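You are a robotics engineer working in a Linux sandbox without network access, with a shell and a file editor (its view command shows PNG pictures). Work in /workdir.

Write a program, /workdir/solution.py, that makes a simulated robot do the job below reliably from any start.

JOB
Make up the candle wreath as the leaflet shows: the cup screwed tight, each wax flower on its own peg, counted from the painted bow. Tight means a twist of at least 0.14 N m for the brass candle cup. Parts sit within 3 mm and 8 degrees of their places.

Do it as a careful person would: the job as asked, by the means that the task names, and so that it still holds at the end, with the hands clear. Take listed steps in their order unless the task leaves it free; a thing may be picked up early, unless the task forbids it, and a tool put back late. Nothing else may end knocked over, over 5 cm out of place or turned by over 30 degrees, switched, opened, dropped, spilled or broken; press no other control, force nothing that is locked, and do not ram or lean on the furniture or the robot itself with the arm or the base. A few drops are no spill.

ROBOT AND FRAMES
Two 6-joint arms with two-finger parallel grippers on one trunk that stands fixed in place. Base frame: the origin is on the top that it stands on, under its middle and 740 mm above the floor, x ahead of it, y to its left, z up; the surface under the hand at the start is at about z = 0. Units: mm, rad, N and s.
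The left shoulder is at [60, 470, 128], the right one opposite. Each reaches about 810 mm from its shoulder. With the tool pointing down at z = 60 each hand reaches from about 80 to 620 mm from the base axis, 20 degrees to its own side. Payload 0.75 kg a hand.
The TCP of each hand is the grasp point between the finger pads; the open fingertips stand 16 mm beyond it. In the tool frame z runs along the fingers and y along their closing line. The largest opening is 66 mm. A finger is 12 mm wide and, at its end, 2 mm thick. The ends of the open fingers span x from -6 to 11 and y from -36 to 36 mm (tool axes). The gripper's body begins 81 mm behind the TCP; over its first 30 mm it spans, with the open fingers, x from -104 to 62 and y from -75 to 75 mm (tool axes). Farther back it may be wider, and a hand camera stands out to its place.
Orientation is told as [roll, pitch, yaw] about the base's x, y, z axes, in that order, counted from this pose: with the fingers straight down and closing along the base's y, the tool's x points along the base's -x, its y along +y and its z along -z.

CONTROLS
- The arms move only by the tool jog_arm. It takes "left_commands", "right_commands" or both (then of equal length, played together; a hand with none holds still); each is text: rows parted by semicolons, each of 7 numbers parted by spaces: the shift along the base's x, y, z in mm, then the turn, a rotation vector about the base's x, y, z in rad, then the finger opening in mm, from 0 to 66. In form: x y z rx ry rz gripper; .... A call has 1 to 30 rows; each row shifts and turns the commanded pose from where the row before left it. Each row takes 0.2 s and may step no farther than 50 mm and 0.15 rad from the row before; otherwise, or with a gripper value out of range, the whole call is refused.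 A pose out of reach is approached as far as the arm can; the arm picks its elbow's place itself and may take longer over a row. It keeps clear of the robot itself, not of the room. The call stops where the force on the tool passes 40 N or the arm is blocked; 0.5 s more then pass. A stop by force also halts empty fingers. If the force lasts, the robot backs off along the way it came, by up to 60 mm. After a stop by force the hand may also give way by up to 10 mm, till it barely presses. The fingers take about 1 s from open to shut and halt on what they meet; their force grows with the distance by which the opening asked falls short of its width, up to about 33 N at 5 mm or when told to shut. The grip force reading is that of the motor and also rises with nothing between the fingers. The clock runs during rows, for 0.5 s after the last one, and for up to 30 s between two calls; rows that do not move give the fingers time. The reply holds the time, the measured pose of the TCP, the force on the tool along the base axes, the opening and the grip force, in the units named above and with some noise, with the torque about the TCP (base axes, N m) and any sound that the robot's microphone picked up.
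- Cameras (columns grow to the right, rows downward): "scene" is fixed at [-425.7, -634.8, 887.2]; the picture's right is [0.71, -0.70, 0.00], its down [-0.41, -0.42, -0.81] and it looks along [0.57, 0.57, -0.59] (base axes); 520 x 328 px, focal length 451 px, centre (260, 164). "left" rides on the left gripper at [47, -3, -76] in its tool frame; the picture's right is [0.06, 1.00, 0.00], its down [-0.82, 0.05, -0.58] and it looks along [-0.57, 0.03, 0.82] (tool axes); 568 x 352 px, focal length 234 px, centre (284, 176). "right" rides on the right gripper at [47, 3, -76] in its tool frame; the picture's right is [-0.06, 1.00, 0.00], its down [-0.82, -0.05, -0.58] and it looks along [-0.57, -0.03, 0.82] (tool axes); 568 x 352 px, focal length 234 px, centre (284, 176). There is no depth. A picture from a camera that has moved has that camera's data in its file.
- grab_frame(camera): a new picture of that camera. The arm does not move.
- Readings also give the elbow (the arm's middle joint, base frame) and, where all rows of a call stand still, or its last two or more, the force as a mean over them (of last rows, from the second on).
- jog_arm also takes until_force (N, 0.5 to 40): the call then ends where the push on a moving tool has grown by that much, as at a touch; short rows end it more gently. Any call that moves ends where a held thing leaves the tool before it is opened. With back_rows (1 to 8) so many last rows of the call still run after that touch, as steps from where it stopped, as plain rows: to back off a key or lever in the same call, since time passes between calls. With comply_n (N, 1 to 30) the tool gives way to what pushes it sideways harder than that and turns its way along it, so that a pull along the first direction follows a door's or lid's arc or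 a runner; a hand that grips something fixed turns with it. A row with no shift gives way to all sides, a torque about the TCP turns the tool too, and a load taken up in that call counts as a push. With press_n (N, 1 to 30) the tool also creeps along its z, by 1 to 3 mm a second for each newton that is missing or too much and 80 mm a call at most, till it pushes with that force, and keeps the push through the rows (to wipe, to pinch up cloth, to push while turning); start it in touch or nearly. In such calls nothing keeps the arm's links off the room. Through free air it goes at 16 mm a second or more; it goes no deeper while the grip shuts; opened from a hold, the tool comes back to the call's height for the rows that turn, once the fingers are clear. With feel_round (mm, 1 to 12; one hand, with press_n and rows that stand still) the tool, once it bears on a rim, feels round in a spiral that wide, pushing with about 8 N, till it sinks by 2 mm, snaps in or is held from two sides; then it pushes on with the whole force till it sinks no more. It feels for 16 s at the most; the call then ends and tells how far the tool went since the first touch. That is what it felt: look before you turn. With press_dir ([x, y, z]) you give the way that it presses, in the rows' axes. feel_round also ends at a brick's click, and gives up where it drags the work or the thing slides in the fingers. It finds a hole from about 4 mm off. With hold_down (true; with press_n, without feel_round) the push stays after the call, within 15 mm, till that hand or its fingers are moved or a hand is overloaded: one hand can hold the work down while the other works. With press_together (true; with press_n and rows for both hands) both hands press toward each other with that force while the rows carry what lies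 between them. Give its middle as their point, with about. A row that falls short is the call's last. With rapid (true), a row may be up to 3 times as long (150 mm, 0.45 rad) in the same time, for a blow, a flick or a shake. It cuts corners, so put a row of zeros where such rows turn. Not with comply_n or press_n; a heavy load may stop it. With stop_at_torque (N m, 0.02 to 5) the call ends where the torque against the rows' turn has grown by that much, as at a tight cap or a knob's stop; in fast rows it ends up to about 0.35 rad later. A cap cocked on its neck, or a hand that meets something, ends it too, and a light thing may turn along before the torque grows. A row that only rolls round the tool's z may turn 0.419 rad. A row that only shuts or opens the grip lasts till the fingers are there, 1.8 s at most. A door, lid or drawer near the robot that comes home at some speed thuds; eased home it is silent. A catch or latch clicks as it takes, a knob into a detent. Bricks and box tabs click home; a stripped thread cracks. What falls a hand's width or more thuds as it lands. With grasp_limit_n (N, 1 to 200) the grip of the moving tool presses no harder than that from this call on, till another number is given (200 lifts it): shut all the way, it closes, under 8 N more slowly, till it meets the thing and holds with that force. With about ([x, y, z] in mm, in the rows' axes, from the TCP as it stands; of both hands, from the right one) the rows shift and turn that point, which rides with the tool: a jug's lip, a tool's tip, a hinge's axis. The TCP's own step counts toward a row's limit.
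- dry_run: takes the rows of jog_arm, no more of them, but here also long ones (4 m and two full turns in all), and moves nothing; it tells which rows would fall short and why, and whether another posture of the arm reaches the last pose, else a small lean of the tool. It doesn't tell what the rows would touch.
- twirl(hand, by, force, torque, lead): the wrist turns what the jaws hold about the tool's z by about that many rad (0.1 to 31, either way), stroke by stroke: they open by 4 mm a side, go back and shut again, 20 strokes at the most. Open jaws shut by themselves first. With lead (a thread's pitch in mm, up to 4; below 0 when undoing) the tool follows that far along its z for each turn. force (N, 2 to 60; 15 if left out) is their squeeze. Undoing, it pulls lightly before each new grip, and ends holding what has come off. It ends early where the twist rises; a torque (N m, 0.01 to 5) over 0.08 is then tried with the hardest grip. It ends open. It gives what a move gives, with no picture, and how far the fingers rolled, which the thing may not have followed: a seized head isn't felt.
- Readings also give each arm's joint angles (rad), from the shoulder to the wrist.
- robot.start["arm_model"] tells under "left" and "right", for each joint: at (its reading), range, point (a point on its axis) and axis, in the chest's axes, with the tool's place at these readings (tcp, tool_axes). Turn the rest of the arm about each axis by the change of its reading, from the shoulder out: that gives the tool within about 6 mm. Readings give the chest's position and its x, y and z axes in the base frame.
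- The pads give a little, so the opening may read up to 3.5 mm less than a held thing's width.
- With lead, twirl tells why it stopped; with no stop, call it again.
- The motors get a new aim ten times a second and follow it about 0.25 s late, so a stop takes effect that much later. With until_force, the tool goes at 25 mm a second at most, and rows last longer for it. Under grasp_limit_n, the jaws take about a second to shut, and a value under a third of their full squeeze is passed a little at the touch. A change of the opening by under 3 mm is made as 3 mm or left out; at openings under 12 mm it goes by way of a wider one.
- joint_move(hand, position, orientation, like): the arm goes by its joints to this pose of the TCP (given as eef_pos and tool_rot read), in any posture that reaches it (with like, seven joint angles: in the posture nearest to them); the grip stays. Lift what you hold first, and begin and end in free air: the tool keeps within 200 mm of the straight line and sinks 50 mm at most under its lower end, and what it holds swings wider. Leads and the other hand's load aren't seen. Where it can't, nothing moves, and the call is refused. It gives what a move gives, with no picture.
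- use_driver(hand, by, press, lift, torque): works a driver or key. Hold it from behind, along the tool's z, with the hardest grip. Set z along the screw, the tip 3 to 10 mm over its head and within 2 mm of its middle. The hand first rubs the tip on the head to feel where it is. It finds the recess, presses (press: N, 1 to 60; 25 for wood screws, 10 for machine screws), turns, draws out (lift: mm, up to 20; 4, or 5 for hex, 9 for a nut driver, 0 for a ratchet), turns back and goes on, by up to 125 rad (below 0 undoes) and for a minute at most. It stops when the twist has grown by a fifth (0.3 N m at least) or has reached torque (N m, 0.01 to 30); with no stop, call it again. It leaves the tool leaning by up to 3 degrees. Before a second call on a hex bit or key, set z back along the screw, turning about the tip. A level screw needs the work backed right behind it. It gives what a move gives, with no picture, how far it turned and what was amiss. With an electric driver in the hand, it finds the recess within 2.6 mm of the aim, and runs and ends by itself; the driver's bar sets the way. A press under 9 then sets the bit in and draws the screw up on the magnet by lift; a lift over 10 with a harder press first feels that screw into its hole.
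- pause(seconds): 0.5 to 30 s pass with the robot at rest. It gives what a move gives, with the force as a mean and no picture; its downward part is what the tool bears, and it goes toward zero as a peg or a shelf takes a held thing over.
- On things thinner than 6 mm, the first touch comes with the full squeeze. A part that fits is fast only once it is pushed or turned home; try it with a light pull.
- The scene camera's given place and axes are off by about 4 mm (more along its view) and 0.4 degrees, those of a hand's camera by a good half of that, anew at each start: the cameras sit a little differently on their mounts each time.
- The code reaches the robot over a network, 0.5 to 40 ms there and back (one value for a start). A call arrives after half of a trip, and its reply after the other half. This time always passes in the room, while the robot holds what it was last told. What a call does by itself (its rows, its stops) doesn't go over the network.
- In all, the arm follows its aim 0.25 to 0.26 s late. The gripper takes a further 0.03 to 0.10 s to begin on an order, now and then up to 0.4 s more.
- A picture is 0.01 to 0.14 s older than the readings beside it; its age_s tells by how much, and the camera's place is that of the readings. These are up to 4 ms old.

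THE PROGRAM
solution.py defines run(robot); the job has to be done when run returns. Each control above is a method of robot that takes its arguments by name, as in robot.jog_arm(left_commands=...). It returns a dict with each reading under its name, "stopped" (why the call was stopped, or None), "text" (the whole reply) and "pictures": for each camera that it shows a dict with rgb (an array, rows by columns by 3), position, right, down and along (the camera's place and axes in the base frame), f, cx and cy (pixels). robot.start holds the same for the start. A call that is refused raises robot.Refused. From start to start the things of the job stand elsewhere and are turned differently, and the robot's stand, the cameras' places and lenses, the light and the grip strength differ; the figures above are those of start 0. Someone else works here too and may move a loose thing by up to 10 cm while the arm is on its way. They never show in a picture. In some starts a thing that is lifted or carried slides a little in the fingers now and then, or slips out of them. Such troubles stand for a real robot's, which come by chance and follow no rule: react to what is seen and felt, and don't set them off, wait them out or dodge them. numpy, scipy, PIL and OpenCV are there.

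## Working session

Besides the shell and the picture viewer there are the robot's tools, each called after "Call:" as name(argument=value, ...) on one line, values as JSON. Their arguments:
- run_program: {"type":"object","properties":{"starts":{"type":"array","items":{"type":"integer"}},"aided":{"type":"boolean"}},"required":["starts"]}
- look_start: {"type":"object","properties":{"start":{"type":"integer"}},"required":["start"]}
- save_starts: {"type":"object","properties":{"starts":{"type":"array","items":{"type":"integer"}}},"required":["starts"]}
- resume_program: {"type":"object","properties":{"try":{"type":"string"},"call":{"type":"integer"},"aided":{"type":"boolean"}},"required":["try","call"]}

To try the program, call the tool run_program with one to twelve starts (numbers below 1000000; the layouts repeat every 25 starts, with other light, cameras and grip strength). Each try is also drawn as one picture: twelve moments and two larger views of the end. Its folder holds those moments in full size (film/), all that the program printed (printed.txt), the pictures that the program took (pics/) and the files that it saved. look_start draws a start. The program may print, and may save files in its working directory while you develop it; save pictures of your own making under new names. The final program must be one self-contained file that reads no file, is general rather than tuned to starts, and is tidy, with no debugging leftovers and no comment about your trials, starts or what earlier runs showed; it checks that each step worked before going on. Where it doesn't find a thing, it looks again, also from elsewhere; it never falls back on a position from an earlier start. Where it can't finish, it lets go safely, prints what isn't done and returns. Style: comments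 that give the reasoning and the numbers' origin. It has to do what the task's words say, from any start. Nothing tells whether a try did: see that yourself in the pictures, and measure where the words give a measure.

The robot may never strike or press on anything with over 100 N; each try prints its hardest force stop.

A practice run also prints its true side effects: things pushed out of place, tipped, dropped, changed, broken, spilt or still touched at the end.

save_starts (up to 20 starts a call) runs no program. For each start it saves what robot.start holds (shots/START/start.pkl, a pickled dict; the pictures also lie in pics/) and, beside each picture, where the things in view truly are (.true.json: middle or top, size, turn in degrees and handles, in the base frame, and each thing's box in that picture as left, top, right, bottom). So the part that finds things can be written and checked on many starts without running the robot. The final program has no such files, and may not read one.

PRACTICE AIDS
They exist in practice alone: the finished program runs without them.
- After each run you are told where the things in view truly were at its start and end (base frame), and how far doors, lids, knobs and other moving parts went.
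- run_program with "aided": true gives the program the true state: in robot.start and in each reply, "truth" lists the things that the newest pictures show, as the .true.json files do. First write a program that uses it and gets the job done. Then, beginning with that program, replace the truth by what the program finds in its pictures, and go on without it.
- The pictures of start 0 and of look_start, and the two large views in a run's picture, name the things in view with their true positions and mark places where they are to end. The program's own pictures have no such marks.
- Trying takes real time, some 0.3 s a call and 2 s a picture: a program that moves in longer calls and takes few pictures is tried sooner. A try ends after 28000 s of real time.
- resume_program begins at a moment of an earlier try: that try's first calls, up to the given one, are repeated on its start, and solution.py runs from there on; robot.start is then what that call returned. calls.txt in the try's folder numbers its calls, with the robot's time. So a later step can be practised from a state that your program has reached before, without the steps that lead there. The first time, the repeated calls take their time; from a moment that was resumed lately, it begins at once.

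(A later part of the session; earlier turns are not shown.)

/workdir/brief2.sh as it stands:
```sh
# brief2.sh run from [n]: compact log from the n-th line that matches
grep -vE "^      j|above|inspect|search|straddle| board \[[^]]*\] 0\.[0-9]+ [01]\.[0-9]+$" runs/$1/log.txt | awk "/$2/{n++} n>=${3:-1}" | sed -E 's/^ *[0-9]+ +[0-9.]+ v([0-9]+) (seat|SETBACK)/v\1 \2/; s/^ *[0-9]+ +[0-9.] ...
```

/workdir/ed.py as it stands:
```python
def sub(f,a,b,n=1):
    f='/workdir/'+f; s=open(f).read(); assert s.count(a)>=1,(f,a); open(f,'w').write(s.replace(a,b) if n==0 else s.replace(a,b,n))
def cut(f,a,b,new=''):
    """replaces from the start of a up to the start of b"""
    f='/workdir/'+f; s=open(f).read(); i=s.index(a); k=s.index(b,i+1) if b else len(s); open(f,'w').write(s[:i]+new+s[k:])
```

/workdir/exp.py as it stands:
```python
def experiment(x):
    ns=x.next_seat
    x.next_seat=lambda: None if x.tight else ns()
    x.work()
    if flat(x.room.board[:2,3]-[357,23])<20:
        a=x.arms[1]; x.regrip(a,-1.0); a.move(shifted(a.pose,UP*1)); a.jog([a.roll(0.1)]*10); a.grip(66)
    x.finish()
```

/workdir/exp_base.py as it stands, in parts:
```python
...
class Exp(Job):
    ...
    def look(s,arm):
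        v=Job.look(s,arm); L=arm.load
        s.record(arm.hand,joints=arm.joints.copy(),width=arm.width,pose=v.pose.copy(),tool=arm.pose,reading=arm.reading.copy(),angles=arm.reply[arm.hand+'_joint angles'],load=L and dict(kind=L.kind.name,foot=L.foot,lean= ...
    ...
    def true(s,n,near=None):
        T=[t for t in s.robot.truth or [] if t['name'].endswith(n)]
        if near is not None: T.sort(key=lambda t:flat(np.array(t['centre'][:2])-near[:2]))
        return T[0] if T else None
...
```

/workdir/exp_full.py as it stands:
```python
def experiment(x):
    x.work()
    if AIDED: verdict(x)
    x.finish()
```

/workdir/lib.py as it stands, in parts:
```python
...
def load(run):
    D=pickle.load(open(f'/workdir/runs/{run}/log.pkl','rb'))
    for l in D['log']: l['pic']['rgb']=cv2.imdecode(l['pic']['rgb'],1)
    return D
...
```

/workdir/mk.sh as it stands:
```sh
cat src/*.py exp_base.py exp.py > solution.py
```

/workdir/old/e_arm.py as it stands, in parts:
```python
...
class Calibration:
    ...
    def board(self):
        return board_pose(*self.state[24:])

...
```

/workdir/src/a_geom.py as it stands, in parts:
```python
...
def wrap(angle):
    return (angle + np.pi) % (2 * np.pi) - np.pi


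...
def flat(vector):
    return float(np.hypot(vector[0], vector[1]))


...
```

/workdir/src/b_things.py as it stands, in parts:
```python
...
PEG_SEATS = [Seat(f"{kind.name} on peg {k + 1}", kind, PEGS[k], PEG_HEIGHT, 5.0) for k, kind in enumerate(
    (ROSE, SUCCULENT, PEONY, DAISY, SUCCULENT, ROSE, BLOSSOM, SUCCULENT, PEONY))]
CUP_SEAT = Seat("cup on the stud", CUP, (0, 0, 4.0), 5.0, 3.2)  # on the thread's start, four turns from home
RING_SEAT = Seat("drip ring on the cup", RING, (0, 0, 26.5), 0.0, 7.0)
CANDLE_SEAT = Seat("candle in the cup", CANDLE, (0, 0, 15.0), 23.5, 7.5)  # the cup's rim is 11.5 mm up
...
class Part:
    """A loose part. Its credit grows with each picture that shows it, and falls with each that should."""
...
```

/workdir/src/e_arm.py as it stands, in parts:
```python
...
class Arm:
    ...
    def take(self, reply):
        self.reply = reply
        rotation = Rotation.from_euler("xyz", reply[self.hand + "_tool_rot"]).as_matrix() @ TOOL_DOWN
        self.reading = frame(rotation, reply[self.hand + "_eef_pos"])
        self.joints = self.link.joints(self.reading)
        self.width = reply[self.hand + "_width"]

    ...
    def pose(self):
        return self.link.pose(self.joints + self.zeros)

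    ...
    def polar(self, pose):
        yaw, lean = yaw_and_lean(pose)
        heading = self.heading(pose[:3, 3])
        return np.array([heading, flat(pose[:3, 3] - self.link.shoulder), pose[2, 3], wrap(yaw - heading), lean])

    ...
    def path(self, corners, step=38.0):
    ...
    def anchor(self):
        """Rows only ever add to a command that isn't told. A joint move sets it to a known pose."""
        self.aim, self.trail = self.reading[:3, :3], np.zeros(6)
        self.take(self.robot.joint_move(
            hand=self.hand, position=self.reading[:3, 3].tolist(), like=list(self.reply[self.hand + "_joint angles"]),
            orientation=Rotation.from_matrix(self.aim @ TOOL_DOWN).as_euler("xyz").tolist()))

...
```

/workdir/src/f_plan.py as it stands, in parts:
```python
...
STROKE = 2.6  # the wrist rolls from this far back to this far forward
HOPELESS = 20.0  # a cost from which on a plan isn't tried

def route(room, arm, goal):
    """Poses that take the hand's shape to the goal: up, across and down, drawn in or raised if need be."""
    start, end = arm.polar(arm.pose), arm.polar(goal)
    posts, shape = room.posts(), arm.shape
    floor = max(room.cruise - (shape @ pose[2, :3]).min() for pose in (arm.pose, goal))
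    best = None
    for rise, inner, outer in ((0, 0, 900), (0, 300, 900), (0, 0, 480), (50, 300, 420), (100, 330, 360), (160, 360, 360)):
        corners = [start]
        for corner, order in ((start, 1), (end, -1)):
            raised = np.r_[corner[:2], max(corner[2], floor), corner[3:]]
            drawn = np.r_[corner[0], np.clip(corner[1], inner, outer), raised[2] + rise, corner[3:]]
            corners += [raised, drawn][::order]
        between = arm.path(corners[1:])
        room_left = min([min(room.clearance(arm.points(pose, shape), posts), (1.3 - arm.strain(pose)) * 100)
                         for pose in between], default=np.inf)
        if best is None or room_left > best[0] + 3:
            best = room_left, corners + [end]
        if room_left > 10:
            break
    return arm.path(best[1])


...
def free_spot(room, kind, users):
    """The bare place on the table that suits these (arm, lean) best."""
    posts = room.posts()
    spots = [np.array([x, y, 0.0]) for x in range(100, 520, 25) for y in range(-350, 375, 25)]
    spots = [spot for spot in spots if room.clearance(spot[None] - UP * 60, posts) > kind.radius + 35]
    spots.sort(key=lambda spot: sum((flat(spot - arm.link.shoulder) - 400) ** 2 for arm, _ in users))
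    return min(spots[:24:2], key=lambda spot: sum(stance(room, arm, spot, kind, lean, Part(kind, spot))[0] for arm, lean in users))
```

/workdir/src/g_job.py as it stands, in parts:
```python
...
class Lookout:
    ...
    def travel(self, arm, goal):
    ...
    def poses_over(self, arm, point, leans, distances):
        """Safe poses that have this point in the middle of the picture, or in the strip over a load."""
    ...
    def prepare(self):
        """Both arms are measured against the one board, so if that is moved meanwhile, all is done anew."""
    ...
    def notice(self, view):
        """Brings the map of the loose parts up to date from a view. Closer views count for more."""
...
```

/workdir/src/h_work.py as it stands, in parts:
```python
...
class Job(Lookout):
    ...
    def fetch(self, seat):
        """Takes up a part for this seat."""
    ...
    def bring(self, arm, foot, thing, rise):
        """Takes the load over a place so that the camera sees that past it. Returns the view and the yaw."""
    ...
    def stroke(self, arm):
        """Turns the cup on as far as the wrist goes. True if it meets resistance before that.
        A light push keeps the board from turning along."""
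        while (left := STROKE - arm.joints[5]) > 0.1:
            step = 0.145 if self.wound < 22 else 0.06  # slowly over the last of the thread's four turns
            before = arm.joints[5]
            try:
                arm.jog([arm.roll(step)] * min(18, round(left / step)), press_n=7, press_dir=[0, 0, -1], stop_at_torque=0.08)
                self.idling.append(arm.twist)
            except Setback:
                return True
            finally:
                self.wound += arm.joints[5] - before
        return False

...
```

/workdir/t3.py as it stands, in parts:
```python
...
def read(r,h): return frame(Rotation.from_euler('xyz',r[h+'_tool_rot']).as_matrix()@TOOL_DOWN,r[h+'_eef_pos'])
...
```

Call:
run_program(starts=[211,213], aided=true)

```text
start 211: the program ran to its end; ended at 341 s after 218 calls; force stops 0; side effects: none; picture: runs/036_start211/film.png
truly, at the start (base frame, mm): wreath board middle [416.0, 21.0, 15.0], turned 4.0 degrees; wreath rose middle [238.0, 200.0, 20.0], turned -153.0 degrees; wreath succulent middle [114.0, -99.0, 15.0], turned -85.0 degrees; wreath peony middle [201.0, 19.0, 16.0], turned -140.0 degrees; wreath daisy middle [303.0, 263.0, 10.0], turned -97.0 degrees; wreath succulent middle [385.0, 304.0, 15.0], turned -74.0 degrees; wreath rose middle [458.0, -262.0, 20.0], turned -172.0 degrees; wreath blossom middle [130.0, 208.0, 12.0], turned 88.0 degrees; wreath succulent middle [489.0, -147.0, 15.0], turned -174.0 degrees; wreath peony middle [372.0, 175.0, 16.0], turned 8.0 degrees; pillar candle middle [260.0, -206.0, 39.0], turned 20.0 degrees; china drip ring middle [548.0, 347.0, 6.0], turned 49.0 degrees; brass candle cup middle [386.0, -163.0, 13.0], turned 123.0 degrees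; candle wreath leaflet middle [645.0, 53.0, 133.0], turned -90.0 degrees; tall upright middle [465.0, -537.0, 107.0], turned -90.0 degrees; short upright middle [415.0, -537.0, 65.0], turned -90.0 degrees
truly, at the end (base frame, mm): wreath board middle [421.0, 19.0, 15.0], turned -2.0 degrees; wreath rose middle [238.0, 200.0, 20.0], turned -153.0 degrees; wreath succulent middle [114.0, -99.0, 15.0], turned -85.0 degrees; wreath peony middle [201.0, 19.0, 16.0], turned -140.0 degrees; wreath daisy middle [303.0, 263.0, 10.0], turned -97.0 degrees; wreath succulent middle [385.0, 304.0, 15.0], turned -74.0 degrees; wreath rose middle [458.0, -262.0, 20.0], turned -172.0 degrees; wreath blossom middle [130.0, 208.0, 12.0], turned 88.0 degrees; wreath succulent middle [489.0, -147.0, 15.0], turned -174.0 degrees; wreath peony middle [372.0, 175.0, 16.0], turned 8.0 degrees; pillar candle middle [260.0, -206.0, 39.0], turned 20.0 degrees; china drip ring middle [548.0, 347.0, 6.0], turned 49.0 degrees; brass candle cup middle [421.0, 19.0, 33.0], turned -20.0 degrees; tall upright middle [465.0, -537.0, 107.0], turned -90.0 degrees; short upright middle [415.0, -537.0, 65.0], turned -90.0 degrees; header sign middle [290.0, -550.0, 31.0], turned -90.0 degrees
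Not done: rose on peg 1; succulent on peg 2; peony on peg 3; daisy on peg 4; succulent on peg 5; rose on peg 6; blossom on peg 7; succulent on peg 8; peony on peg 9; drip ring on the cup; candle in the cup

start 213: the program ran to its end; ended at 345 s after 207 calls; force stops 0; side effects: none; picture: runs/036_start213/film.png
truly, at the start (base frame, mm): wreath board middle [357.0, 23.0, 15.0], turned -9.0 degrees; wreath succulent middle [146.0, -12.0, 15.0], turned 40.0 degrees; wreath peony middle [472.0, -335.0, 16.0], turned -78.0 degrees; wreath daisy middle [186.0, 133.0, 10.0], turned 157.0 degrees; wreath succulent middle [305.0, 269.0, 15.0], turned -104.0 degrees; wreath rose middle [376.0, -264.0, 20.0], turned -94.0 degrees; wreath blossom middle [439.0, 258.0, 12.0], turned -150.0 degrees; wreath succulent middle [158.0, -185.0, 15.0], turned -2.0 degrees; wreath peony middle [373.0, 364.0, 16.0], turned 111.0 degrees; pillar candle middle [274.0, -310.0, 39.0], turned -25.0 degrees; china drip ring middle [136.0, 263.0, 6.0], turned -51.0 degrees; brass candle cup middle [217.0, -150.0, 13.0], turned 94.0 degrees; candle wreath leaflet middle [601.0, 2.0, 133.0], turned -89.0 degrees; tall upright middle [415.0, -587.0, 107.0], turned -90.0 degrees; short upright middle [365.0, -587.0, 65.0], turned -90.0 degrees; tall upright middle [415.0, -643.0, 107.0], turned -90.0 degrees
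truly, at the end (base frame, mm): wreath board middle [356.0, 26.0, 15.0], turned -67.0 degrees; wreath rose middle [273.0, 348.0, 20.0], turned -110.0 degrees; wreath succulent middle [146.0, -12.0, 15.0], turned 40.0 degrees; wreath peony middle [472.0, -335.0, 16.0], turned -78.0 degrees; wreath daisy middle [186.0, 133.0, 10.0], turned 157.0 degrees; wreath succulent middle [305.0, 269.0, 15.0], turned -104.0 degrees; wreath rose middle [376.0, -264.0, 20.0], turned -94.0 degrees; wreath blossom middle [439.0, 258.0, 12.0], turned -150.0 degrees; wreath succulent middle [158.0, -185.0, 15.0], turned -2.0 degrees; wreath peony middle [373.0, 364.0, 16.0], turned 111.0 degrees; pillar candle middle [274.0, -310.0, 39.0], turned -25.0 degrees; china drip ring middle [136.0, 263.0, 6.0], turned -51.0 degrees; brass candle cup middle [356.0, 26.0, 33.0], turned 179.0 degrees; tall upright middle [415.0, -587.0, 107.0], turned -90.0 degrees; short upright middle [365.0, -587.0, 65.0], turned -90.0 degrees; tall upright middle [415.0, -643.0, 107.0], turned -90.0 degrees
Not done: rose on peg 1; succulent on peg 2; peony on peg 3; daisy on peg 4; succulent on peg 5; rose on peg 6; blossom on peg 7; succulent on peg 8; peony on peg 9; drip ring on the cup; candle in the cup
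```

```bash
cd /workdir; for k in 211 213; do grep -E " j ?[0-9]+ 7 |stroke|tighten" runs/036_start$k/log.txt | cut -c1-130; done; sh brief2.sh 035_start210 "PLAN candle" | cut -c1-1500
```

```text
      j18 7 asked [0. 0. 0.] got [ 1.   0.2 -0.5] z 46.7 dq [   1  -20   40    1  -36 2599] F [-10  12   3] w 45.1
      j18 7 asked [0. 0. 0.] got [ 0.6 -0.8 -1. ] z 45.7 dq [   2    4   -4   -5   -3 2609] F [-9 12  2] w 45.1
 112  177.5 v23 stroke 5.21 False [ 0.26 -1.04 25.68] [0.02 0.04]
      j18 7 asked [0. 0. 0.] got [ 0.6 -0.7 -1.1] z 45.7 dq [   1  -32   65   -3  -60 2601] F [ 0  1 12] w 44.8
      j18 7 asked [0. 0. 0.] got [-0.7  0.1 -1.1] z 44.6 dq [  -1    1    2    1    0 2613] F [-8  8  9] w 44.8
 129  207.5 v24 stroke 10.42 False [-0.6  -0.17 24.6 ] [0.06 0.01]
      j18 7 asked [0. 0. 0.] got [ 1.7 -3.6 -1.8] z 45.2 dq [   0  -36   76   -6  -86 2603] F [ 2 -3 15] w 44.8
      j18 7 asked [0. 0. 0.] got [-2.3  1.3 -1.7] z 43.5 dq [  -2    6   -5    1   16 2614] F [-10  12   9] w 44.8
 143  237.0 v25 stroke 15.64 False [-1.26 -0.58 23.54] [0.04 0.01]
      j18 7 asked [0. 0. 0.] got [ 0.4 -1.3 -1.7] z 42.6 dq [   1  -25   55   -6  -55 2602] F [-13  14   9] w 45.1
      j18 7 asked [0. 0. 0.] got [-1.5  0.5 -1.8] z 40.8 dq [  -2   -2    9    2   -3 2611] F [-4  6 10] w 44.8
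 163  271.2 v26 stroke 20.85 False [-1.75  0.23 20.81] [0.05 0.  ]
      j18 7 asked [0. 0. 0.] got [ 0.2  0.6 -1. ] z 43.1 dq [   2  -33   66   -2  -54 2602] F [-6  7  8] w 44.8
      j18 7 asked [0. 0. 0.] got [ 0.9 -0.6 -0.6] z 42.5 dq [   1   -6   14   -1  -18 1084] F [-11  14   5] w 44.8
      j18 7 asked [0. 0. 0.] got [-0.  -0.  -0.2] z 42.3 dq [  0  -1   2   1  -2 398] F [ 10 -12   7] w 44.8
 180  302.0 v27 stroke 24.93 True [ 1.24 -1.21 22.31] [0.01 0.05]
 193  319.5 v28 tighten -1.04 0.08 43.91
 195  320.8 v28 tighten -1.02 0.14 43.92
 197  322.1 v28 tighten -1.00 0.18 44.14
 199  323.5 v28 tighten -0.97 0.16 44.14
 201  324.8 v28 tighten -0.95 0.17 44.06
 203  326.1 v28 tighten -0.92 0.21 43.87
 205  327.4 v28 tighten -0.91 0.18 43.88
 207  328.8 v28 tighten -0.88 0.18 43.87
 209  330.1 v28 tighten -0.86 0.19 43.78
 211  331.4 v28 tighten -0.84 0.23 43.79
 213  332.7 v28 tighten -0.81 0.25 43.74
      j18 7 asked [0. 0. 0.] got [ 0.3  1.  -1.1] z 46.2 dq [   0  -16   34    0  -37 2598] F [-3 -6  7] w 44.8
      j18 7 asked [0. 0. 0.] got [ 0.1  0.3 -1. ] z 45.2 dq [   1    1    1   -1   -3 2612] F [ -6 -11   9] w 44.8
  88  161.6 v22 stroke 5.21 False [ 0.29  1.32 25.19] [0.07 0.08]
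      j18 7 asked [0. 0. 0.] got [ 3.   2.9 -1.9] z 45.4 dq [   0  -34   72   -5  -86 2604] F [-6 -9  9] w 45.2
      j17 7 asked [0. 0. 0.] got [-0.7 -3.4 -1.9] z 43.5 dq [  -2    8   -9    1   23 2456] F [-4 -8 11] w 45.2
 103  192.0 v23 stroke 10.27 False [ 0.63 -1.22 23.51] [0.08 0.07]
      j18 7 asked [0. 0. 0.] got [ 1.3  1.1 -1.5] z 43.0 dq [   1  -29   60   -4  -63 2593] F [ 0  0 11] w 45.2
      j18 7 asked [0. 0. 0.] got [-0.5 -2.4 -1.4] z 41.6 dq [  -2    3   -1    1   11 2609] F [ -7 -12  10] w 44.0
 118  221.8 v24 stroke 15.47 False [-0.14 -1.26 21.57] [0.07 0.06]
      j18 7 asked [0. 0. 0.] got [ 2.1  1.4 -2.1] z 41.5 dq [  -1  -26   57   -4  -65 2603] F [2 1 8] w 44.0
      j17 7 asked [0. 0. 0.] got [-0.4 -2.4 -1.5] z 40.0 dq [  -1    1    4   -3    7 2458] F [-3 -5 12] w 44.0
 133  251.7 v25 stroke 20.53 False [ 0.65 -1.36 20.  ] [0.02 0.09]
      j18 7 asked [0. 0. 0.] got [ 1.6  1.4 -1.7] z 40.6 dq [   1  -25   54   -7  -62 2592] F [-5 -8 10] w 44.0
      j18 7 asked [0. 0. 0.] got [ 0.8 -1.  -0.7] z 40.0 dq [  -2    4   -6    1    7 1082] F [-4 -4  9] w 44.0
      j18 7 asked [0. 0. 0.] got [-0.2 -0.7 -0.2] z 39.8 dq [ -1   3  -5   3   8 694] F [ 5 10  4] w 44.0
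 151  287.0 v26 stroke 24.90 True [ 1.41 -0.74 19.77] [0.11 0.09]
 166  306.5 v27 tighten -0.94 0.05 43.73
 168  307.8 v27 tighten -0.91 0.11 43.72
 170  309.2 v27 tighten -0.89 0.12 43.71
 172  310.5 v27 tighten -0.87 0.16 43.72
 174  311.9 v27 tighten -0.84 0.14 43.72
 176  313.2 v27 tighten -0.81 0.14 43.72
 178  314.6 v27 tighten -0.79 0.14 43.72
 180  315.9 v27 tighten -0.76 0.16 43.87
 182  317.3 v27 tighten -0.75 0.20 43.73
 184  318.6 v27 tighten -0.72 0.24 43.72
 186  320.0 v27 tighten -0.70 0.19 43.70
 188  321.3 v27 tighten -0.68 0.25 43.71

PLAN candle in the cup right 0.0 3.1 relay
beside [0.3 0.1 1.5] 0.6 | held [0.4 -0.1 48.8] 0.6 36.5 |  T [92. -341.] z 0.0 (est 0.9) tilt 0 | hover 0.2 |  T [-270. -74.] z 0.0 (est 0.3) tilt 1 | down -0.1 | firm -0.1 |  T [-270. -73.] z 0.0 (est -0.1) tilt 1 | 
PLAN candle in the cup left 0.0 0.1 direct
beside [0.2 -0.6 -2.] 0.8 | held [0.7 0.3 51.3] 0.8 36.6 |  T [-270. -73.] z 0.0 (est -1.2) tilt 0 |  # 705 jog_arm 947.0 stopped in row 6 (left hand): the held thing left the tool; the commanded pose is now the measured one ['stopped in row 6 (left hand): the held thing left the tool; the commanded pose is now the measured one'] | v98 SETBACK stopped in row 6 (left hand): the held thing left the tool; the commanded pose is now the measured one | review [370.7 69.8 171.3] 0.8 0.9 0.8 | 
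PLAN candle in the cup left 0.0 0.1 direct
beside [0.7 -1.0 -1.5] 0.8 | held [0.8 0.4 50.4] 0.7 36.4 |  T [-236. -72.] z 0.0 (est -0.9) tilt 0 | slide [0.5 -1.1 -0.0] 0.8 36.4 |  T [23. 4.] z 92.0 (est 94.2) tilt 2 | v106 seat [0.3 -1.1 0.] [2.3 -2.1] | hover 24.1 |  T [-1. -2.] z 58.0 (est 59.1) tilt 0 | down 0.6 | firm 0.6 |  T [0. -1.] z 34.0 (est 35.6) tilt 0 | review [369.5 69.3 171.9] 0.8 0.9 0.8 | review [369.7 69.1 171.7] 0.8 0.9 0.8 | VERDICT off 1.5 z 0.5 tilt 0 [] | 
```

```bash
cd /workdir; python3 - <<'EOF'
from ed import *
sub('src/h_work.py',"press_n=7, press_dir=[0, 0, -1], stop_at_torque=0.08","press_n=6, press_dir=[0, 0, -1], stop_at_torque=0.08")
EOF
cp exp_full.py exp.py; grep -l "held thing left" runs/*/log.txt runs/*/printed.txt runs/*/calls.txt 2>/dev/null| cut -d/ -f2 | sort -u | tr '\n' ' '; echo; for f in $(grep -l "held thing left" runs/*/log.txt); do echo $f; grep -B3 -A1 -m1 "# .*held thing left" $f | cut -c1-170; done; ls runs | wc -l
```

```text
024_start4 027_start12 034_start220 035_start210 
runs/024_start4/log.txt
      j 1 - asked [0. 0. 0.] got [-0.4 -0.2 -0.5] z 50.0 dq [ 0  1  1  0  0 -1] F [-1 -1  5] w 36.7
 805 1022.4 v113 held [ 6.83 -1.09 50.59] 0.59 36.70
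          truth: off seat [ 233. -307.] foot z 0.0 (est -1.0) tilt 0 board [ 176.     38.   -175.01] F [-0.8, -1.2, 5.2]
   # 806 jog_arm 1024.6 stopped in row 5 (right hand): the held thing left the tool; the commanded pose is now the measured one ['stopped in row 5 (right hand): the held 
      j17 - asked [-231.2  320.2  100.5] got [-5.4 39.7 92.1] z 91.1 dq [  92  -70 -240   -6  315   -6] F [-1 -1 -1] w 0.0
runs/027_start12/log.txt
      j 1 - asked [0. 0. 0.] got [-1.1  0.5 -0.3] z 19.9 dq [-2  0  3 -2  0  1] F [ 2 -2  2] w 36.9
 401  563.7 v56 held [-8.68  0.65 17.95] 0.91 36.90
          truth: off seat [-219.58  230.12] foot z 0.0 (est 0.0) tilt 0 board [ 330.     14.   -186.01] F [1.7, -2.2, 1.6]
   # 402 jog_arm 566.3 stopped in row 6 (left hand): the held thing left the tool; the commanded pose is now the measured one ['stopped in row 6 (left hand): the held thi
      j29 - asked [ 147.2 -218.9   81.9] got [ 40.3 -74.5  90.9] z 90.9 dq [   3   45 -442    0  401    2] F [-1  1  0] w 0.0
runs/034_start220/log.txt
      j 1 - asked [0. 0. 0.] got [-0.8 -0.3 -0.9] z 49.9 dq [ 1  0  3  0 -1  1] F [-2 -1  4] w 36.7
 737 1000.5 v99 held [-0.49 -0.49 49.31] 0.65 36.70
          truth: off seat [  53. -290.] foot z 0.0 (est 0.6) tilt 0 board [381.  92.   4.] F [-2.5, -1.2, 3.5]
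   # 738 jog_arm 1003.9 stopped in row 11 (right hand): the held thing left the tool; the commanded pose is now the measured one ['stopped in row 11 (right hand): the hel
      j16 - asked [-325.6  224.9   94.5] got [-173.   166.2   92.7] z 93.3 dq [ 500  -11 -303   12  312  -30] F [-1 -1  0] w 0.0
runs/035_start210/log.txt
      j 1 - asked [0. 0. 0.] got [ 0.5 -0.5 -0.2] z 50.2 dq [ 1 -1  2  0 -5  2] F [0 3 4] w 36.6
 704  944.7 v98 held [ 0.72  0.37 51.37] 0.85 36.60
          truth: off seat [-270.  -73.] foot z 0.0 (est -1.2) tilt 0 board [ 367.     72.   -188.01] F [0.0, 2.7, 3.5]
   # 705 jog_arm 947.0 stopped in row 6 (left hand): the held thing left the tool; the commanded pose is now the measured one ['stopped in row 6 (left hand): the held thi
      j15 - asked [290.1  68.6 101. ] got [75.4 -2.  95. ] z 93.8 dq [ 154  -29 -280    1  309 -191] F [-1  5 -1] w 0.0
103
```

```bash
cd /workdir; ls runs/035_start210/ runs/035_start210/film | head -40; ls v | tail -30 | tr '\n' ' '
```

```text
runs/035_start210/:
calls.txt
film
film.png
log.pkl
log.txt
pics
printed.txt
solution.py

runs/035_start210/film:
00_0s.png
01_31s.png
02_74s.png
03_115s.png
04_178s.png
05_248s.png
06_312s.png
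07_441s.png
08_606s.png
09_746s.png
10_875s.png
11_1008s.png
T.npy a.png b.png ba_005_start1.pkl ba_005_start18.pkl ba_005_start7.pkl d2_005_start1.pkl d2_005_start18.pkl d2_005_start7.pkl dn_005_start1.pkl dn_005_start18.pkl dn_005_start7.pkl find.pkl m.png 
```

View /workdir/runs/035_start210/film.png

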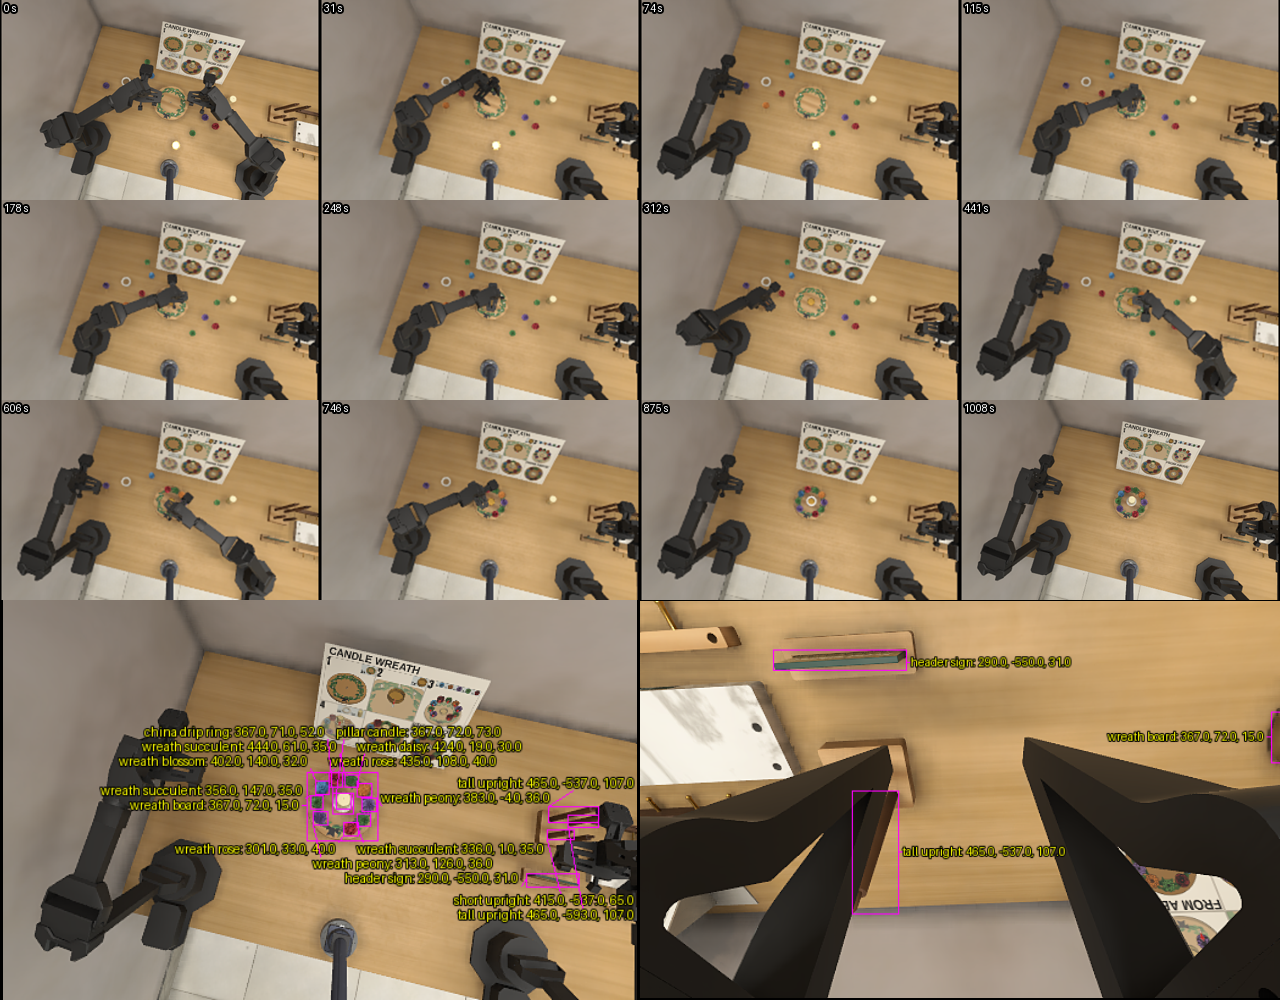

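```bash
cd /workdir; cat > exp.py <<'EOF'
def experiment(x):
    rng=np.random.default_rng(int(abs(x.robot.start['left_eef_pos'][0])*10))
    x.prepare(); spy=x.robot; real=spy.r
    class Dropper:
        start=real.start; Refused=real.Refused; at=None
        def __getattr__(s,n):
            def call(**kw):
                if n=='jog_arm' and s.at is not None:
                    key=[k for k in kw if k.endswith('commands')][0]; rows=kw[key].split('; ')
                    if len(rows)>6:
                        k=min(s.at,len(rows)-3); rows=rows[:k]+[' '.join(r.split()[:6]+['60']) for r in rows[k:k+3]]; kw[key]='; '.join(rows); s.at=None
                return getattr(real,n)(**kw)
            return call
    d=spy.r=Dropper()
    for seat in [CANDLE_SEAT,RING_SEAT,CUP_SEAT,CANDLE_SEAT]+PEG_SEATS+[CANDLE_SEAT,RING_SEAT,CANDLE_SEAT]:
        try:
            if not any(p.kind is seat.kind for p in x.room.loose): continue
            x.fetch(seat); a=[a for a in x.arms if a.load][0]; d.at=int(rng.integers(3,9)); k=d.at
            spot=free_spot(x.room,seat.kind,[(a,a.load.planned)]) if flat(a.pose[:3,3]-x.room.board[:3,3])<260 else x.room.board[:3,3]
            try: x.bring(a,spot,Part(seat.kind,spot),92)
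            except Setback as e: pass
            a.load=None; a.opening=66; d.at=None; spy.pause(seconds=1); a.take(spy.pause(seconds=0.5)); a.anchor(); p=a.pose[:3,3]*[1,1,0]
            best=max(x.poses_over(a,p,(-.3,),(290,)),key=lambda q:-abs(wrap(a.polar(q)[3]-a.polar(a.pose)[3])),default=None)
            if best is not None: x.travel(a,best)
            x.tag='drop'; x.notice(x.look(a)); x.tag=''; t=x.true(seat.kind.name,p)
            print(seat.kind.name[:4],k,t and (int(t['tilt']),int(t['foot_top_z'][0]),int(flat(np.array(t['centre'])-p))),end='; ')
        except Setback as e: print('x',end='; '); [setattr(a,'load',None) for a in x.arms]
EOF
sh mk.sh
```

```text
(no output)
```

Call:
run_program(starts=[204,209,210,214], aided=true)

```text
start 204: the program ran to its end; ended at 553 s after 445 calls; force stops 0; side effects: none; picture: runs/037_start204/film.png
truly, at the start (base frame, mm): wreath board middle [175.0, 37.0, 15.0], turned -85.0 degrees; wreath rose middle [357.0, 421.0, 20.0], turned -21.0 degrees; wreath succulent middle [148.0, -192.0, 15.0], turned 169.0 degrees; wreath peony middle [372.0, -46.0, 16.0], turned 119.0 degrees; wreath daisy middle [127.0, 323.0, 10.0], turned 46.0 degrees; wreath succulent middle [253.0, 381.0, 15.0], turned 156.0 degrees; wreath rose middle [341.0, -216.0, 20.0], turned -22.0 degrees; wreath blossom middle [381.0, 210.0, 12.0], turned -34.0 degrees; wreath succulent middle [95.0, -121.0, 15.0], turned 71.0 degrees; wreath peony middle [99.0, 231.0, 16.0], turned 57.0 degrees; pillar candle middle [408.0, -267.0, 39.0], turned 65.0 degrees; china drip ring middle [236.0, 253.0, 6.0], turned 91.0 degrees; brass candle cup middle [425.0, -174.0, 13.0], turned 165.0 degrees; candle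 wreath leaflet middle [531.0, 133.0, 133.0], turned -87.0 degrees; tall upright middle [365.0, -537.0, 107.0], turned -90.0 degrees; header sign middle [190.0, -550.0, 31.0], turned -90.0 degrees
truly, at the end (base frame, mm): wreath board middle [175.0, 37.0, 15.0], turned -85.0 degrees; wreath rose middle [370.0, 427.0, 20.0], turned -17.0 degrees; wreath succulent middle [252.0, -137.0, 15.0], turned 168.0 degrees; wreath peony middle [375.0, -45.0, 16.0], turned 117.0 degrees; wreath daisy middle [140.0, 294.0, 10.0], turned 45.0 degrees; wreath succulent middle [326.0, 251.0, 15.0], turned 133.0 degrees; wreath rose middle [320.0, -140.0, 20.0], turned -24.0 degrees; wreath blossom middle [354.0, 155.0, 12.0], turned -15.0 degrees; wreath succulent middle [95.0, -121.0, 15.0], turned 71.0 degrees; wreath peony middle [99.0, 231.0, 16.0], turned 57.0 degrees; pillar candle middle [345.0, -71.0, 19.0], turned 27.0 degrees; china drip ring middle [259.0, 183.0, 6.0], turned 85.0 degrees; brass candle cup middle [425.0, -174.0, 13.0], turned 165.0 degrees; tall upright middle [365.0, -537.0, 107.0], turned -90.0 degrees; short upright middle [315.0, -537.0, 65.0], turned -90.0 degrees; tall upright middle [365.0, -593.0, 107.0], turned -90.0 degrees
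cand 6 (0, 0, 61); x; x; cand 7 (90, -1, 6); rose 7 (0, 0, 87); succ 8 (0, 0, 68); x; dais 4 (0, 0, 118); succ 6 (0, 0, 56); rose 3 (0, 0, 74); blos 6 (0, 0, 24); succ 7 (0, 0, 86); x; drip 3 (0, 0, 3);

start 209: the program ran to its end; ended at 510 s after 428 calls; force stops 0; side effects: wreath flower7 is still touched; picture: runs/037_start209/film.png
truly, at the start (base frame, mm): wreath board middle [351.0, 56.0, 15.0], turned -148.0 degrees; wreath rose middle [407.0, 261.0, 20.0], turned 60.0 degrees; wreath succulent middle [316.0, -171.0, 15.0], turned -105.0 degrees; wreath peony middle [413.0, -211.0, 16.0], turned -172.0 degrees; wreath daisy middle [499.0, 357.0, 10.0], turned 11.0 degrees; wreath succulent middle [266.0, 285.0, 15.0], turned 170.0 degrees; wreath rose middle [237.0, -202.0, 20.0], turned -28.0 degrees; wreath blossom middle [507.0, 253.0, 12.0], turned 23.0 degrees; wreath succulent middle [151.0, -132.0, 15.0], turned 126.0 degrees; wreath peony middle [212.0, 452.0, 16.0], turned 65.0 degrees; pillar candle middle [527.0, -237.0, 39.0], turned 56.0 degrees; china drip ring middle [418.0, 468.0, 6.0], turned -91.0 degrees; brass candle cup middle [161.0, -22.0, 13.0], turned -73.0 degrees; candle wreath leaflet middle [658.0, 48.0, 133.0], turned -92.0 degrees; tall upright middle [465.0, -537.0, 107.0], turned -90.0 degrees; short upright middle [415.0, -537.0, 65.0], turned -90.0 degrees
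truly, at the end (base frame, mm): wreath board middle [351.0, 56.0, 15.0], turned -148.0 degrees; wreath rose middle [368.0, 227.0, 19.0], turned 58.0 degrees; wreath succulent middle [316.0, -171.0, 15.0], turned -105.0 degrees; wreath peony middle [400.0, -217.0, 16.0], turned -172.0 degrees; wreath daisy middle [505.0, 359.0, 10.0], turned 10.0 degrees; wreath succulent middle [323.0, 212.0, 15.0], turned -154.0 degrees; wreath rose middle [237.0, -202.0, 20.0], turned -28.0 degrees; wreath blossom middle [439.0, 186.0, 12.0], turned 13.0 degrees; wreath succulent middle [63.0, 8.0, 18.0], turned -36.0 degrees; pillar candle middle [521.0, -188.0, 19.0], turned 175.0 degrees; china drip ring middle [474.0, 209.0, 16.0], turned -138.0 degrees; brass candle cup middle [135.0, 38.0, 13.0], turned -74.0 degrees; tall upright middle [465.0, -537.0, 107.0], turned -90.0 degrees; short upright middle [415.0, -537.0, 65.0], turned -90.0 degrees; header sign middle [290.0, -550.0, 31.0], turned -90.0 degrees; sign rest middle [290.0, -550.0, 8.0], turned -90.0 degrees
cand 6 (0, 0, 86); drip 8 (19, -4, 99); cup 3 (0, 0, 3); cand 5 (90, -5, 154); rose 4 (0, 0, 1); succ 5 (0, 0, 108); peon 7 (0, 0, 0); succ 6 (90, -5, 155); rose 4 (121, -8, 59); blos 5 (0, 0, 84); succ 3 (180, 0, 118); peon 7 (0, 0, 88); drip 8 (22, -2, 135);

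start 210: the program ran to its end; ended at 578 s after 500 calls; force stops 0; side effects: none; picture: runs/037_start210/film.png
truly, at the start (base frame, mm): wreath board middle [366.0, 72.0, 15.0], turned -97.0 degrees; wreath rose middle [381.0, 253.0, 20.0], turned -167.0 degrees; wreath succulent middle [221.0, -89.0, 15.0], turned 36.0 degrees; wreath peony middle [327.0, -144.0, 16.0], turned 80.0 degrees; wreath daisy middle [290.0, 329.0, 10.0], turned 24.0 degrees; wreath succulent middle [588.0, 273.0, 15.0], turned -23.0 degrees; wreath rose middle [289.0, -210.0, 20.0], turned 116.0 degrees; wreath blossom middle [507.0, 225.0, 12.0], turned -86.0 degrees; wreath succulent middle [432.0, -198.0, 15.0], turned -89.0 degrees; wreath peony middle [381.0, 479.0, 16.0], turned -179.0 degrees; pillar candle middle [459.0, -268.0, 39.0], turned -48.0 degrees; china drip ring middle [433.0, 368.0, 6.0], turned 11.0 degrees; brass candle cup middle [132.0, -9.0, 13.0], turned 126.0 degrees; candle wreath leaflet middle [653.0, -3.0, 133.0], turned -91.0 degrees
truly, at the end (base frame, mm): wreath board middle [366.0, 72.0, 15.0], turned -97.0 degrees; wreath rose middle [326.0, 248.0, 20.0], turned -163.0 degrees; wreath succulent middle [254.0, -100.0, 15.0], turned 139.0 degrees; wreath peony middle [218.0, -60.0, 16.0], turned 91.0 degrees; wreath daisy middle [306.0, 317.0, 10.0], turned 23.0 degrees; wreath succulent middle [510.0, 170.0, 18.0], turned -109.0 degrees; wreath rose middle [289.0, -210.0, 20.0], turned 116.0 degrees; wreath blossom middle [452.0, 199.0, 12.0], turned 42.0 degrees; wreath succulent middle [432.0, -198.0, 15.0], turned -89.0 degrees; wreath peony middle [425.0, 405.0, 16.0], turned 170.0 degrees; pillar candle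 middle [459.0, -269.0, 39.0], turned -48.0 degrees; china drip ring middle [446.0, 251.0, 6.0], turned 1.0 degrees; brass candle cup middle [127.0, 45.0, 13.0], turned 127.0 degrees; tall upright middle [465.0, -537.0, 107.0], turned -90.0 degrees; short upright middle [415.0, -537.0, 65.0], turned -90.0 degrees; header sign middle [290.0, -550.0, 31.0], turned -90.0 degrees
cand 3 (0, 0, 3); drip 7 (0, 0, 103); cup 5 (0, 0, 3); cand 7 (0, 0, 3); rose 3 (0, 0, 118); succ 8 (180, 0, 133); peon 7 (0, 0, 85); dais 4 (0, 0, 82); succ 8 (99, -10, 23); rose 6 (180, 0, 150); blos 6 (180, 0, 148); succ 3 (77, -8, 110); peon 6 (0, 0, 78); cand 3 (0, 0, 4); drip 4 (0, 0, 38); cand 7 (0, 0, 3);

start 214: the program ran to its end; ended at 622 s after 526 calls; force stops 0; side effects: none; picture: runs/037_start214/film.png
truly, at the start (base frame, mm): wreath board middle [268.0, 113.0, 15.0], turned 11.0 degrees; wreath rose middle [228.0, 424.0, 20.0], turned -167.0 degrees; wreath succulent middle [486.0, 35.0, 15.0], turned -168.0 degrees; wreath peony middle [180.0, -97.0, 16.0], turned -153.0 degrees; wreath daisy middle [405.0, 536.0, 10.0], turned 94.0 degrees; wreath succulent middle [571.0, 423.0, 15.0], turned -52.0 degrees; wreath rose middle [477.0, 142.0, 20.0], turned -16.0 degrees; wreath blossom middle [224.0, 346.0, 12.0], turned 60.0 degrees; wreath succulent middle [384.0, -99.0, 15.0], turned 73.0 degrees; wreath peony middle [477.0, 261.0, 16.0], turned -88.0 degrees; pillar candle middle [318.0, -148.0, 39.0], turned -104.0 degrees; china drip ring middle [409.0, 390.0, 6.0], turned -63.0 degrees; brass candle cup middle [475.0, -162.0, 13.0], turned -88.0 degrees; candle wreath leaflet middle [638.0, 153.0, 133.0], turned -93.0 degrees;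 tall upright middle [465.0, -437.0, 107.0], turned -90.0 degrees; short upright middle [415.0, -437.0, 65.0], turned -90.0 degrees
truly, at the end (base frame, mm): wreath board middle [268.0, 113.0, 15.0], turned 11.0 degrees; wreath rose middle [311.0, 255.0, 20.0], turned 140.0 degrees; wreath succulent middle [486.0, 35.0, 15.0], turned -168.0 degrees; wreath peony middle [180.0, -97.0, 16.0], turned -153.0 degrees; wreath daisy middle [425.0, 365.0, 10.0], turned 67.0 degrees; wreath succulent middle [527.0, 345.0, 18.0], turned 47.0 degrees; wreath rose middle [477.0, 142.0, 20.0], turned -16.0 degrees; wreath blossom middle [210.0, 261.0, 12.0], turned -19.0 degrees; wreath succulent middle [225.0, -37.0, 15.0], turned 100.0 degrees; wreath peony middle [311.0, 87.0, 36.0], turned -134.0 degrees; pillar candle middle [320.0, -149.0, 39.0], turned -104.0 degrees; china drip ring middle [331.0, 160.0, 26.0], turned -103.0 degrees; brass candle cup middle [476.0, -163.0, 13.0], turned -88.0 degrees; header sign middle [290.0, -450.0, 31.0], turned -90.0 degrees; short upright middle [415.0, -437.0, 65.0], turned -90.0 degrees; sign rest middle [290.0, -450.0, 8.0], turned -90.0 degrees
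cand 7 (0, 0, 0); drip 6 (0, 0, 96); cup 5 (0, 0, 0); cand 6 (0, 0, 0); rose 5 (0, 0, 80); succ 6 (132, -12, 106); peon 7 (0, 0, 104); dais 8 (0, 0, 71); succ 4 (77, -8, 111); rose 8 (0, 0, 101); blos 8 (180, 0, 141); succ 8 (0, 0, 87); peon 7 (0, 20, 59); cand 5 (0, 0, 0); drip 8 (0, 20, 113); cand 8 (0, 0, 0);
```

```bash
cd /workdir; python3 - <<'EOF'
from ed import *
sub('src/f_plan.py',"    return arm.path(best[1])\n","    lift, across = best[1][:2], best[1][1:]\n    return arm.path(lift) + arm.path(across, CARRY_STEP if arm.load else 38.0)\n")
sub('src/f_plan.py',"HOPELESS = 20.0","CARRY_STEP = 14.0  # mm a row; flung any faster, a part that slips out tumbles\nHOPELESS = 20.0")
s=open('exp.py').read()
s=s.replace("if len(rows)>6:\n                        k=min(s.at,len(rows)-3);","up=[i for i,r in enumerate(rows) if abs(float(r.split()[2]))<4 and flat([float(v) for v in r.split()[:2]])>8]\n                    if len(up)>4:\n                        k=up[min(s.at,len(up)-4)];")
s=s.replace("[CANDLE_SEAT,RING_SEAT,CUP_SEAT,CANDLE_SEAT]+PEG_SEATS+[CANDLE_SEAT,RING_SEAT,CANDLE_SEAT]","[CANDLE_SEAT,RING_SEAT,CUP_SEAT]+PEG_SEATS+[CANDLE_SEAT]+PEG_SEATS[:7]+[CANDLE_SEAT]")
s=s.replace("rng.integers(3,9)","rng.integers(1,5)")
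s=s.replace("x.fetch(seat); a=","x.placing_costs=lambda seat:({u:0 for u in x.users},3)\n            x.fetch(seat); a=")
s=s.replace("print(seat.kind.name[:4],k,t and (int(t['tilt']),int(t['foot_top_z'][0]),int(flat(np.array(t['centre'])-p))),end='; ')","print(seat.kind.name[:2],t and int(t['tilt']),t and int(flat(np.array(t['centre'])-p)),end=';')")
open('exp.py','w').write(s)
EOF
sh mk.sh; cat exp.py | sed -n 8,14p
```

```text
                if n=='jog_arm' and s.at is not None:
                    key=[k for k in kw if k.endswith('commands')][0]; rows=kw[key].split('; ')
                    up=[i for i,r in enumerate(rows) if abs(float(r.split()[2]))<4 and flat([float(v) for v in r.split()[:2]])>8]
                    if len(up)>4:
                        k=up[min(s.at,len(up)-4)]; rows=rows[:k]+[' '.join(r.split()[:6]+['60']) for r in rows[k:k+3]]; kw[key]='; '.join(rows); s.at=None
                return getattr(real,n)(**kw)
            return call
```

Call:
run_program(starts=[209,210,214], aided=true)

```text
start 209: the program ran to its end; ended at 713 s after 627 calls; force stops 0; side effects: none; picture: runs/038_start209/film.png
truly, at the start (base frame, mm): wreath board middle [351.0, 56.0, 15.0], turned -148.0 degrees; wreath rose middle [407.0, 261.0, 20.0], turned 60.0 degrees; wreath succulent middle [316.0, -171.0, 15.0], turned -105.0 degrees; wreath peony middle [413.0, -211.0, 16.0], turned -172.0 degrees; wreath daisy middle [499.0, 357.0, 10.0], turned 11.0 degrees; wreath succulent middle [266.0, 285.0, 15.0], turned 170.0 degrees; wreath rose middle [237.0, -202.0, 20.0], turned -28.0 degrees; wreath blossom middle [507.0, 253.0, 12.0], turned 23.0 degrees; wreath succulent middle [151.0, -132.0, 15.0], turned 126.0 degrees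; wreath peony middle [212.0, 452.0, 16.0], turned 65.0 degrees; pillar candle middle [527.0, -237.0, 39.0], turned 56.0 degrees; china drip ring middle [418.0, 468.0, 6.0], turned -91.0 degrees; brass candle cup middle [161.0, -22.0, 13.0], turned -73.0 degrees; candle wreath leaflet middle [658.0, 48.0, 133.0], turned -92.0 degrees; tall upright middle [465.0, -537.0, 107.0], turned -90.0 degrees; short upright middle [415.0, -537.0, 65.0], turned -90.0 degrees
truly, at the end (base frame, mm): wreath board middle [351.0, 56.0, 15.0], turned -148.0 degrees; wreath rose middle [406.0, 204.0, 20.0], turned 70.0 degrees; wreath succulent middle [320.0, -125.0, 15.0], turned -104.0 degrees; wreath peony middle [409.0, -213.0, 16.0], turned -170.0 degrees; wreath daisy middle [499.0, 295.0, 10.0], turned 17.0 degrees; wreath succulent middle [356.0, 276.0, 15.0], turned 164.0 degrees; wreath rose middle [233.0, -204.0, 20.0], turned -23.0 degrees; wreath blossom middle [454.0, 284.0, 12.0], turned 63.0 degrees; wreath succulent middle [152.0, -132.0, 15.0], turned 127.0 degrees; wreath peony middle [212.0, 452.0, 16.0], turned 65.0 degrees; pillar candle middle [527.0, -236.0, 39.0], turned 56.0 degrees; china drip ring middle [440.0, 423.0, 6.0], turned -98.0 degrees; brass candle cup middle [144.0, 50.0, 13.0], turned -75.0 degrees; tall upright middle [465.0, -537.0, 107.0], turned -90.0 degrees; short upright middle [415.0, -537.0, 65.0], turned -90.0 degrees; tall upright middle [465.0, -593.0, 107.0], turned -90.0 degrees
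ca 0 0;dr 0 183;x; ro 0 30;su 0 41;pe 0 5;da 0 53;su 0 2;ro 0 2;bl 0 36;su 0 1;pe 0 1;ca 0 1;ro 0 1;su 0 38;pe 0 1;da 0 30;su 0 1;ro 0 1;bl 0 4;ca 0 1;

start 210: the program ran to its end; ended at 740 s after 652 calls; force stops 0; side effects: none; picture: runs/038_start210/film.png
truly, at the start (base frame, mm): wreath board middle [366.0, 72.0, 15.0], turned -97.0 degrees; wreath rose middle [381.0, 253.0, 20.0], turned -167.0 degrees; wreath succulent middle [221.0, -89.0, 15.0], turned 36.0 degrees; wreath peony middle [327.0, -144.0, 16.0], turned 80.0 degrees; wreath daisy middle [290.0, 329.0, 10.0], turned 24.0 degrees; wreath succulent middle [588.0, 273.0, 15.0], turned -23.0 degrees; wreath rose middle [289.0, -210.0, 20.0], turned 116.0 degrees; wreath blossom middle [507.0, 225.0, 12.0], turned -86.0 degrees; wreath succulent middle [432.0, -198.0, 15.0], turned -89.0 degrees; wreath peony middle [381.0, 479.0, 16.0], turned -179.0 degrees; pillar candle middle [459.0, -268.0, 39.0], turned -48.0 degrees; china drip ring middle [433.0, 368.0, 6.0], turned 11.0 degrees; brass candle cup middle [132.0, -9.0, 13.0], turned 126.0 degrees; candle wreath leaflet middle [653.0, -3.0, 133.0], turned -91.0 degrees
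truly, at the end (base frame, mm): wreath board middle [366.0, 72.0, 15.0], turned -97.0 degrees; wreath rose middle [353.0, 206.0, 20.0], turned -170.0 degrees; wreath succulent middle [128.0, -43.0, 15.0], turned 52.0 degrees; wreath peony middle [271.0, -97.0, 16.0], turned 86.0 degrees; wreath daisy middle [320.0, 253.0, 10.0], turned 16.0 degrees; wreath succulent middle [588.0, 273.0, 15.0], turned -23.0 degrees; wreath rose middle [287.0, -209.0, 20.0], turned 118.0 degrees; wreath blossom middle [477.0, 197.0, 12.0], turned -88.0 degrees; wreath succulent middle [432.0, -198.0, 15.0], turned -89.0 degrees; wreath peony middle [393.0, 455.0, 16.0], turned 179.0 degrees; pillar candle middle [459.0, -269.0, 39.0], turned -48.0 degrees; china drip ring middle [443.0, 322.0, 6.0], turned 7.0 degrees; brass candle cup middle [129.0, 45.0, 13.0], turned 126.0 degrees; tall upright middle [465.0, -537.0, 107.0], turned -90.0 degrees; short upright middle [415.0, -537.0, 65.0], turned -90.0 degrees; header sign middle [290.0, -550.0, 31.0], turned -90.0 degrees
ca 0 3;dr 0 35;cu 0 3;ro 0 34;su 0 17;pe 0 36;da 0 41;su 0 2;ro 0 2;bl 0 61;su 0 1;pe 0 170;ca 0 4;ro 0 2;su 0 2;pe 0 49;da 0 38;su 0 2;ro 0 3;bl 0 47;ca 0 4;

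start 214: the program ran to its end; ended at 776 s after 667 calls; force stops 0; side effects: none; picture: runs/038_start214/film.png
truly, at the start (base frame, mm): wreath board middle [268.0, 113.0, 15.0], turned 11.0 degrees; wreath rose middle [228.0, 424.0, 20.0], turned -167.0 degrees; wreath succulent middle [486.0, 35.0, 15.0], turned -168.0 degrees; wreath peony middle [180.0, -97.0, 16.0], turned -153.0 degrees; wreath daisy middle [405.0, 536.0, 10.0], turned 94.0 degrees; wreath succulent middle [571.0, 423.0, 15.0], turned -52.0 degrees; wreath rose middle [477.0, 142.0, 20.0], turned -16.0 degrees; wreath blossom middle [224.0, 346.0, 12.0], turned 60.0 degrees; wreath succulent middle [384.0, -99.0, 15.0], turned 73.0 degrees; wreath peony middle [477.0, 261.0, 16.0], turned -88.0 degrees; pillar candle middle [318.0, -148.0, 39.0], turned -104.0 degrees; china drip ring middle [409.0, 390.0, 6.0], turned -63.0 degrees; brass candle cup middle [475.0, -162.0, 13.0], turned -88.0 degrees; candle wreath leaflet middle [638.0, 153.0, 133.0], turned -93.0 degrees; tall upright middle [465.0, -437.0, 107.0], turned -90.0 degrees; short upright middle [415.0, -437.0, 65.0], turned -90.0 degrees
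truly, at the end (base frame, mm): wreath board middle [268.0, 113.0, 15.0], turned 11.0 degrees; wreath rose middle [276.0, 353.0, 20.0], turned -176.0 degrees; wreath succulent middle [486.0, 35.0, 15.0], turned -168.0 degrees; wreath peony middle [144.0, -64.0, 16.0], turned -157.0 degrees; wreath daisy middle [422.0, 487.0, 10.0], turned 80.0 degrees; wreath succulent middle [571.0, 423.0, 15.0], turned -52.0 degrees; wreath rose middle [522.0, 137.0, 19.0], turned -129.0 degrees; wreath blossom middle [227.0, 285.0, 12.0], turned 61.0 degrees; wreath succulent middle [401.0, -124.0, 15.0], turned 73.0 degrees; wreath peony middle [430.0, 193.0, 16.0], turned -91.0 degrees; pillar candle middle [321.0, -150.0, 39.0], turned -104.0 degrees; china drip ring middle [381.0, 300.0, 6.0], turned 8.0 degrees; brass candle cup middle [475.0, -163.0, 13.0], turned -87.0 degrees; header sign middle [290.0, -450.0, 31.0], turned -90.0 degrees; short upright middle [415.0, -437.0, 65.0], turned -90.0 degrees; sign rest middle [290.0, -450.0, 8.0], turned -90.0 degrees
ca 0 0;dr 180 26;cu 0 0;ro 0 71;su 0 46;pe 0 126;da 0 199;su 0 0;ro 121 157;bl 0 74;su 0 0;pe 0 11;ca 0 1;ro 0 30;su 0 0;pe 0 95;su 0 0;ro 0 38;bl 0 34;ca 0 0;
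```

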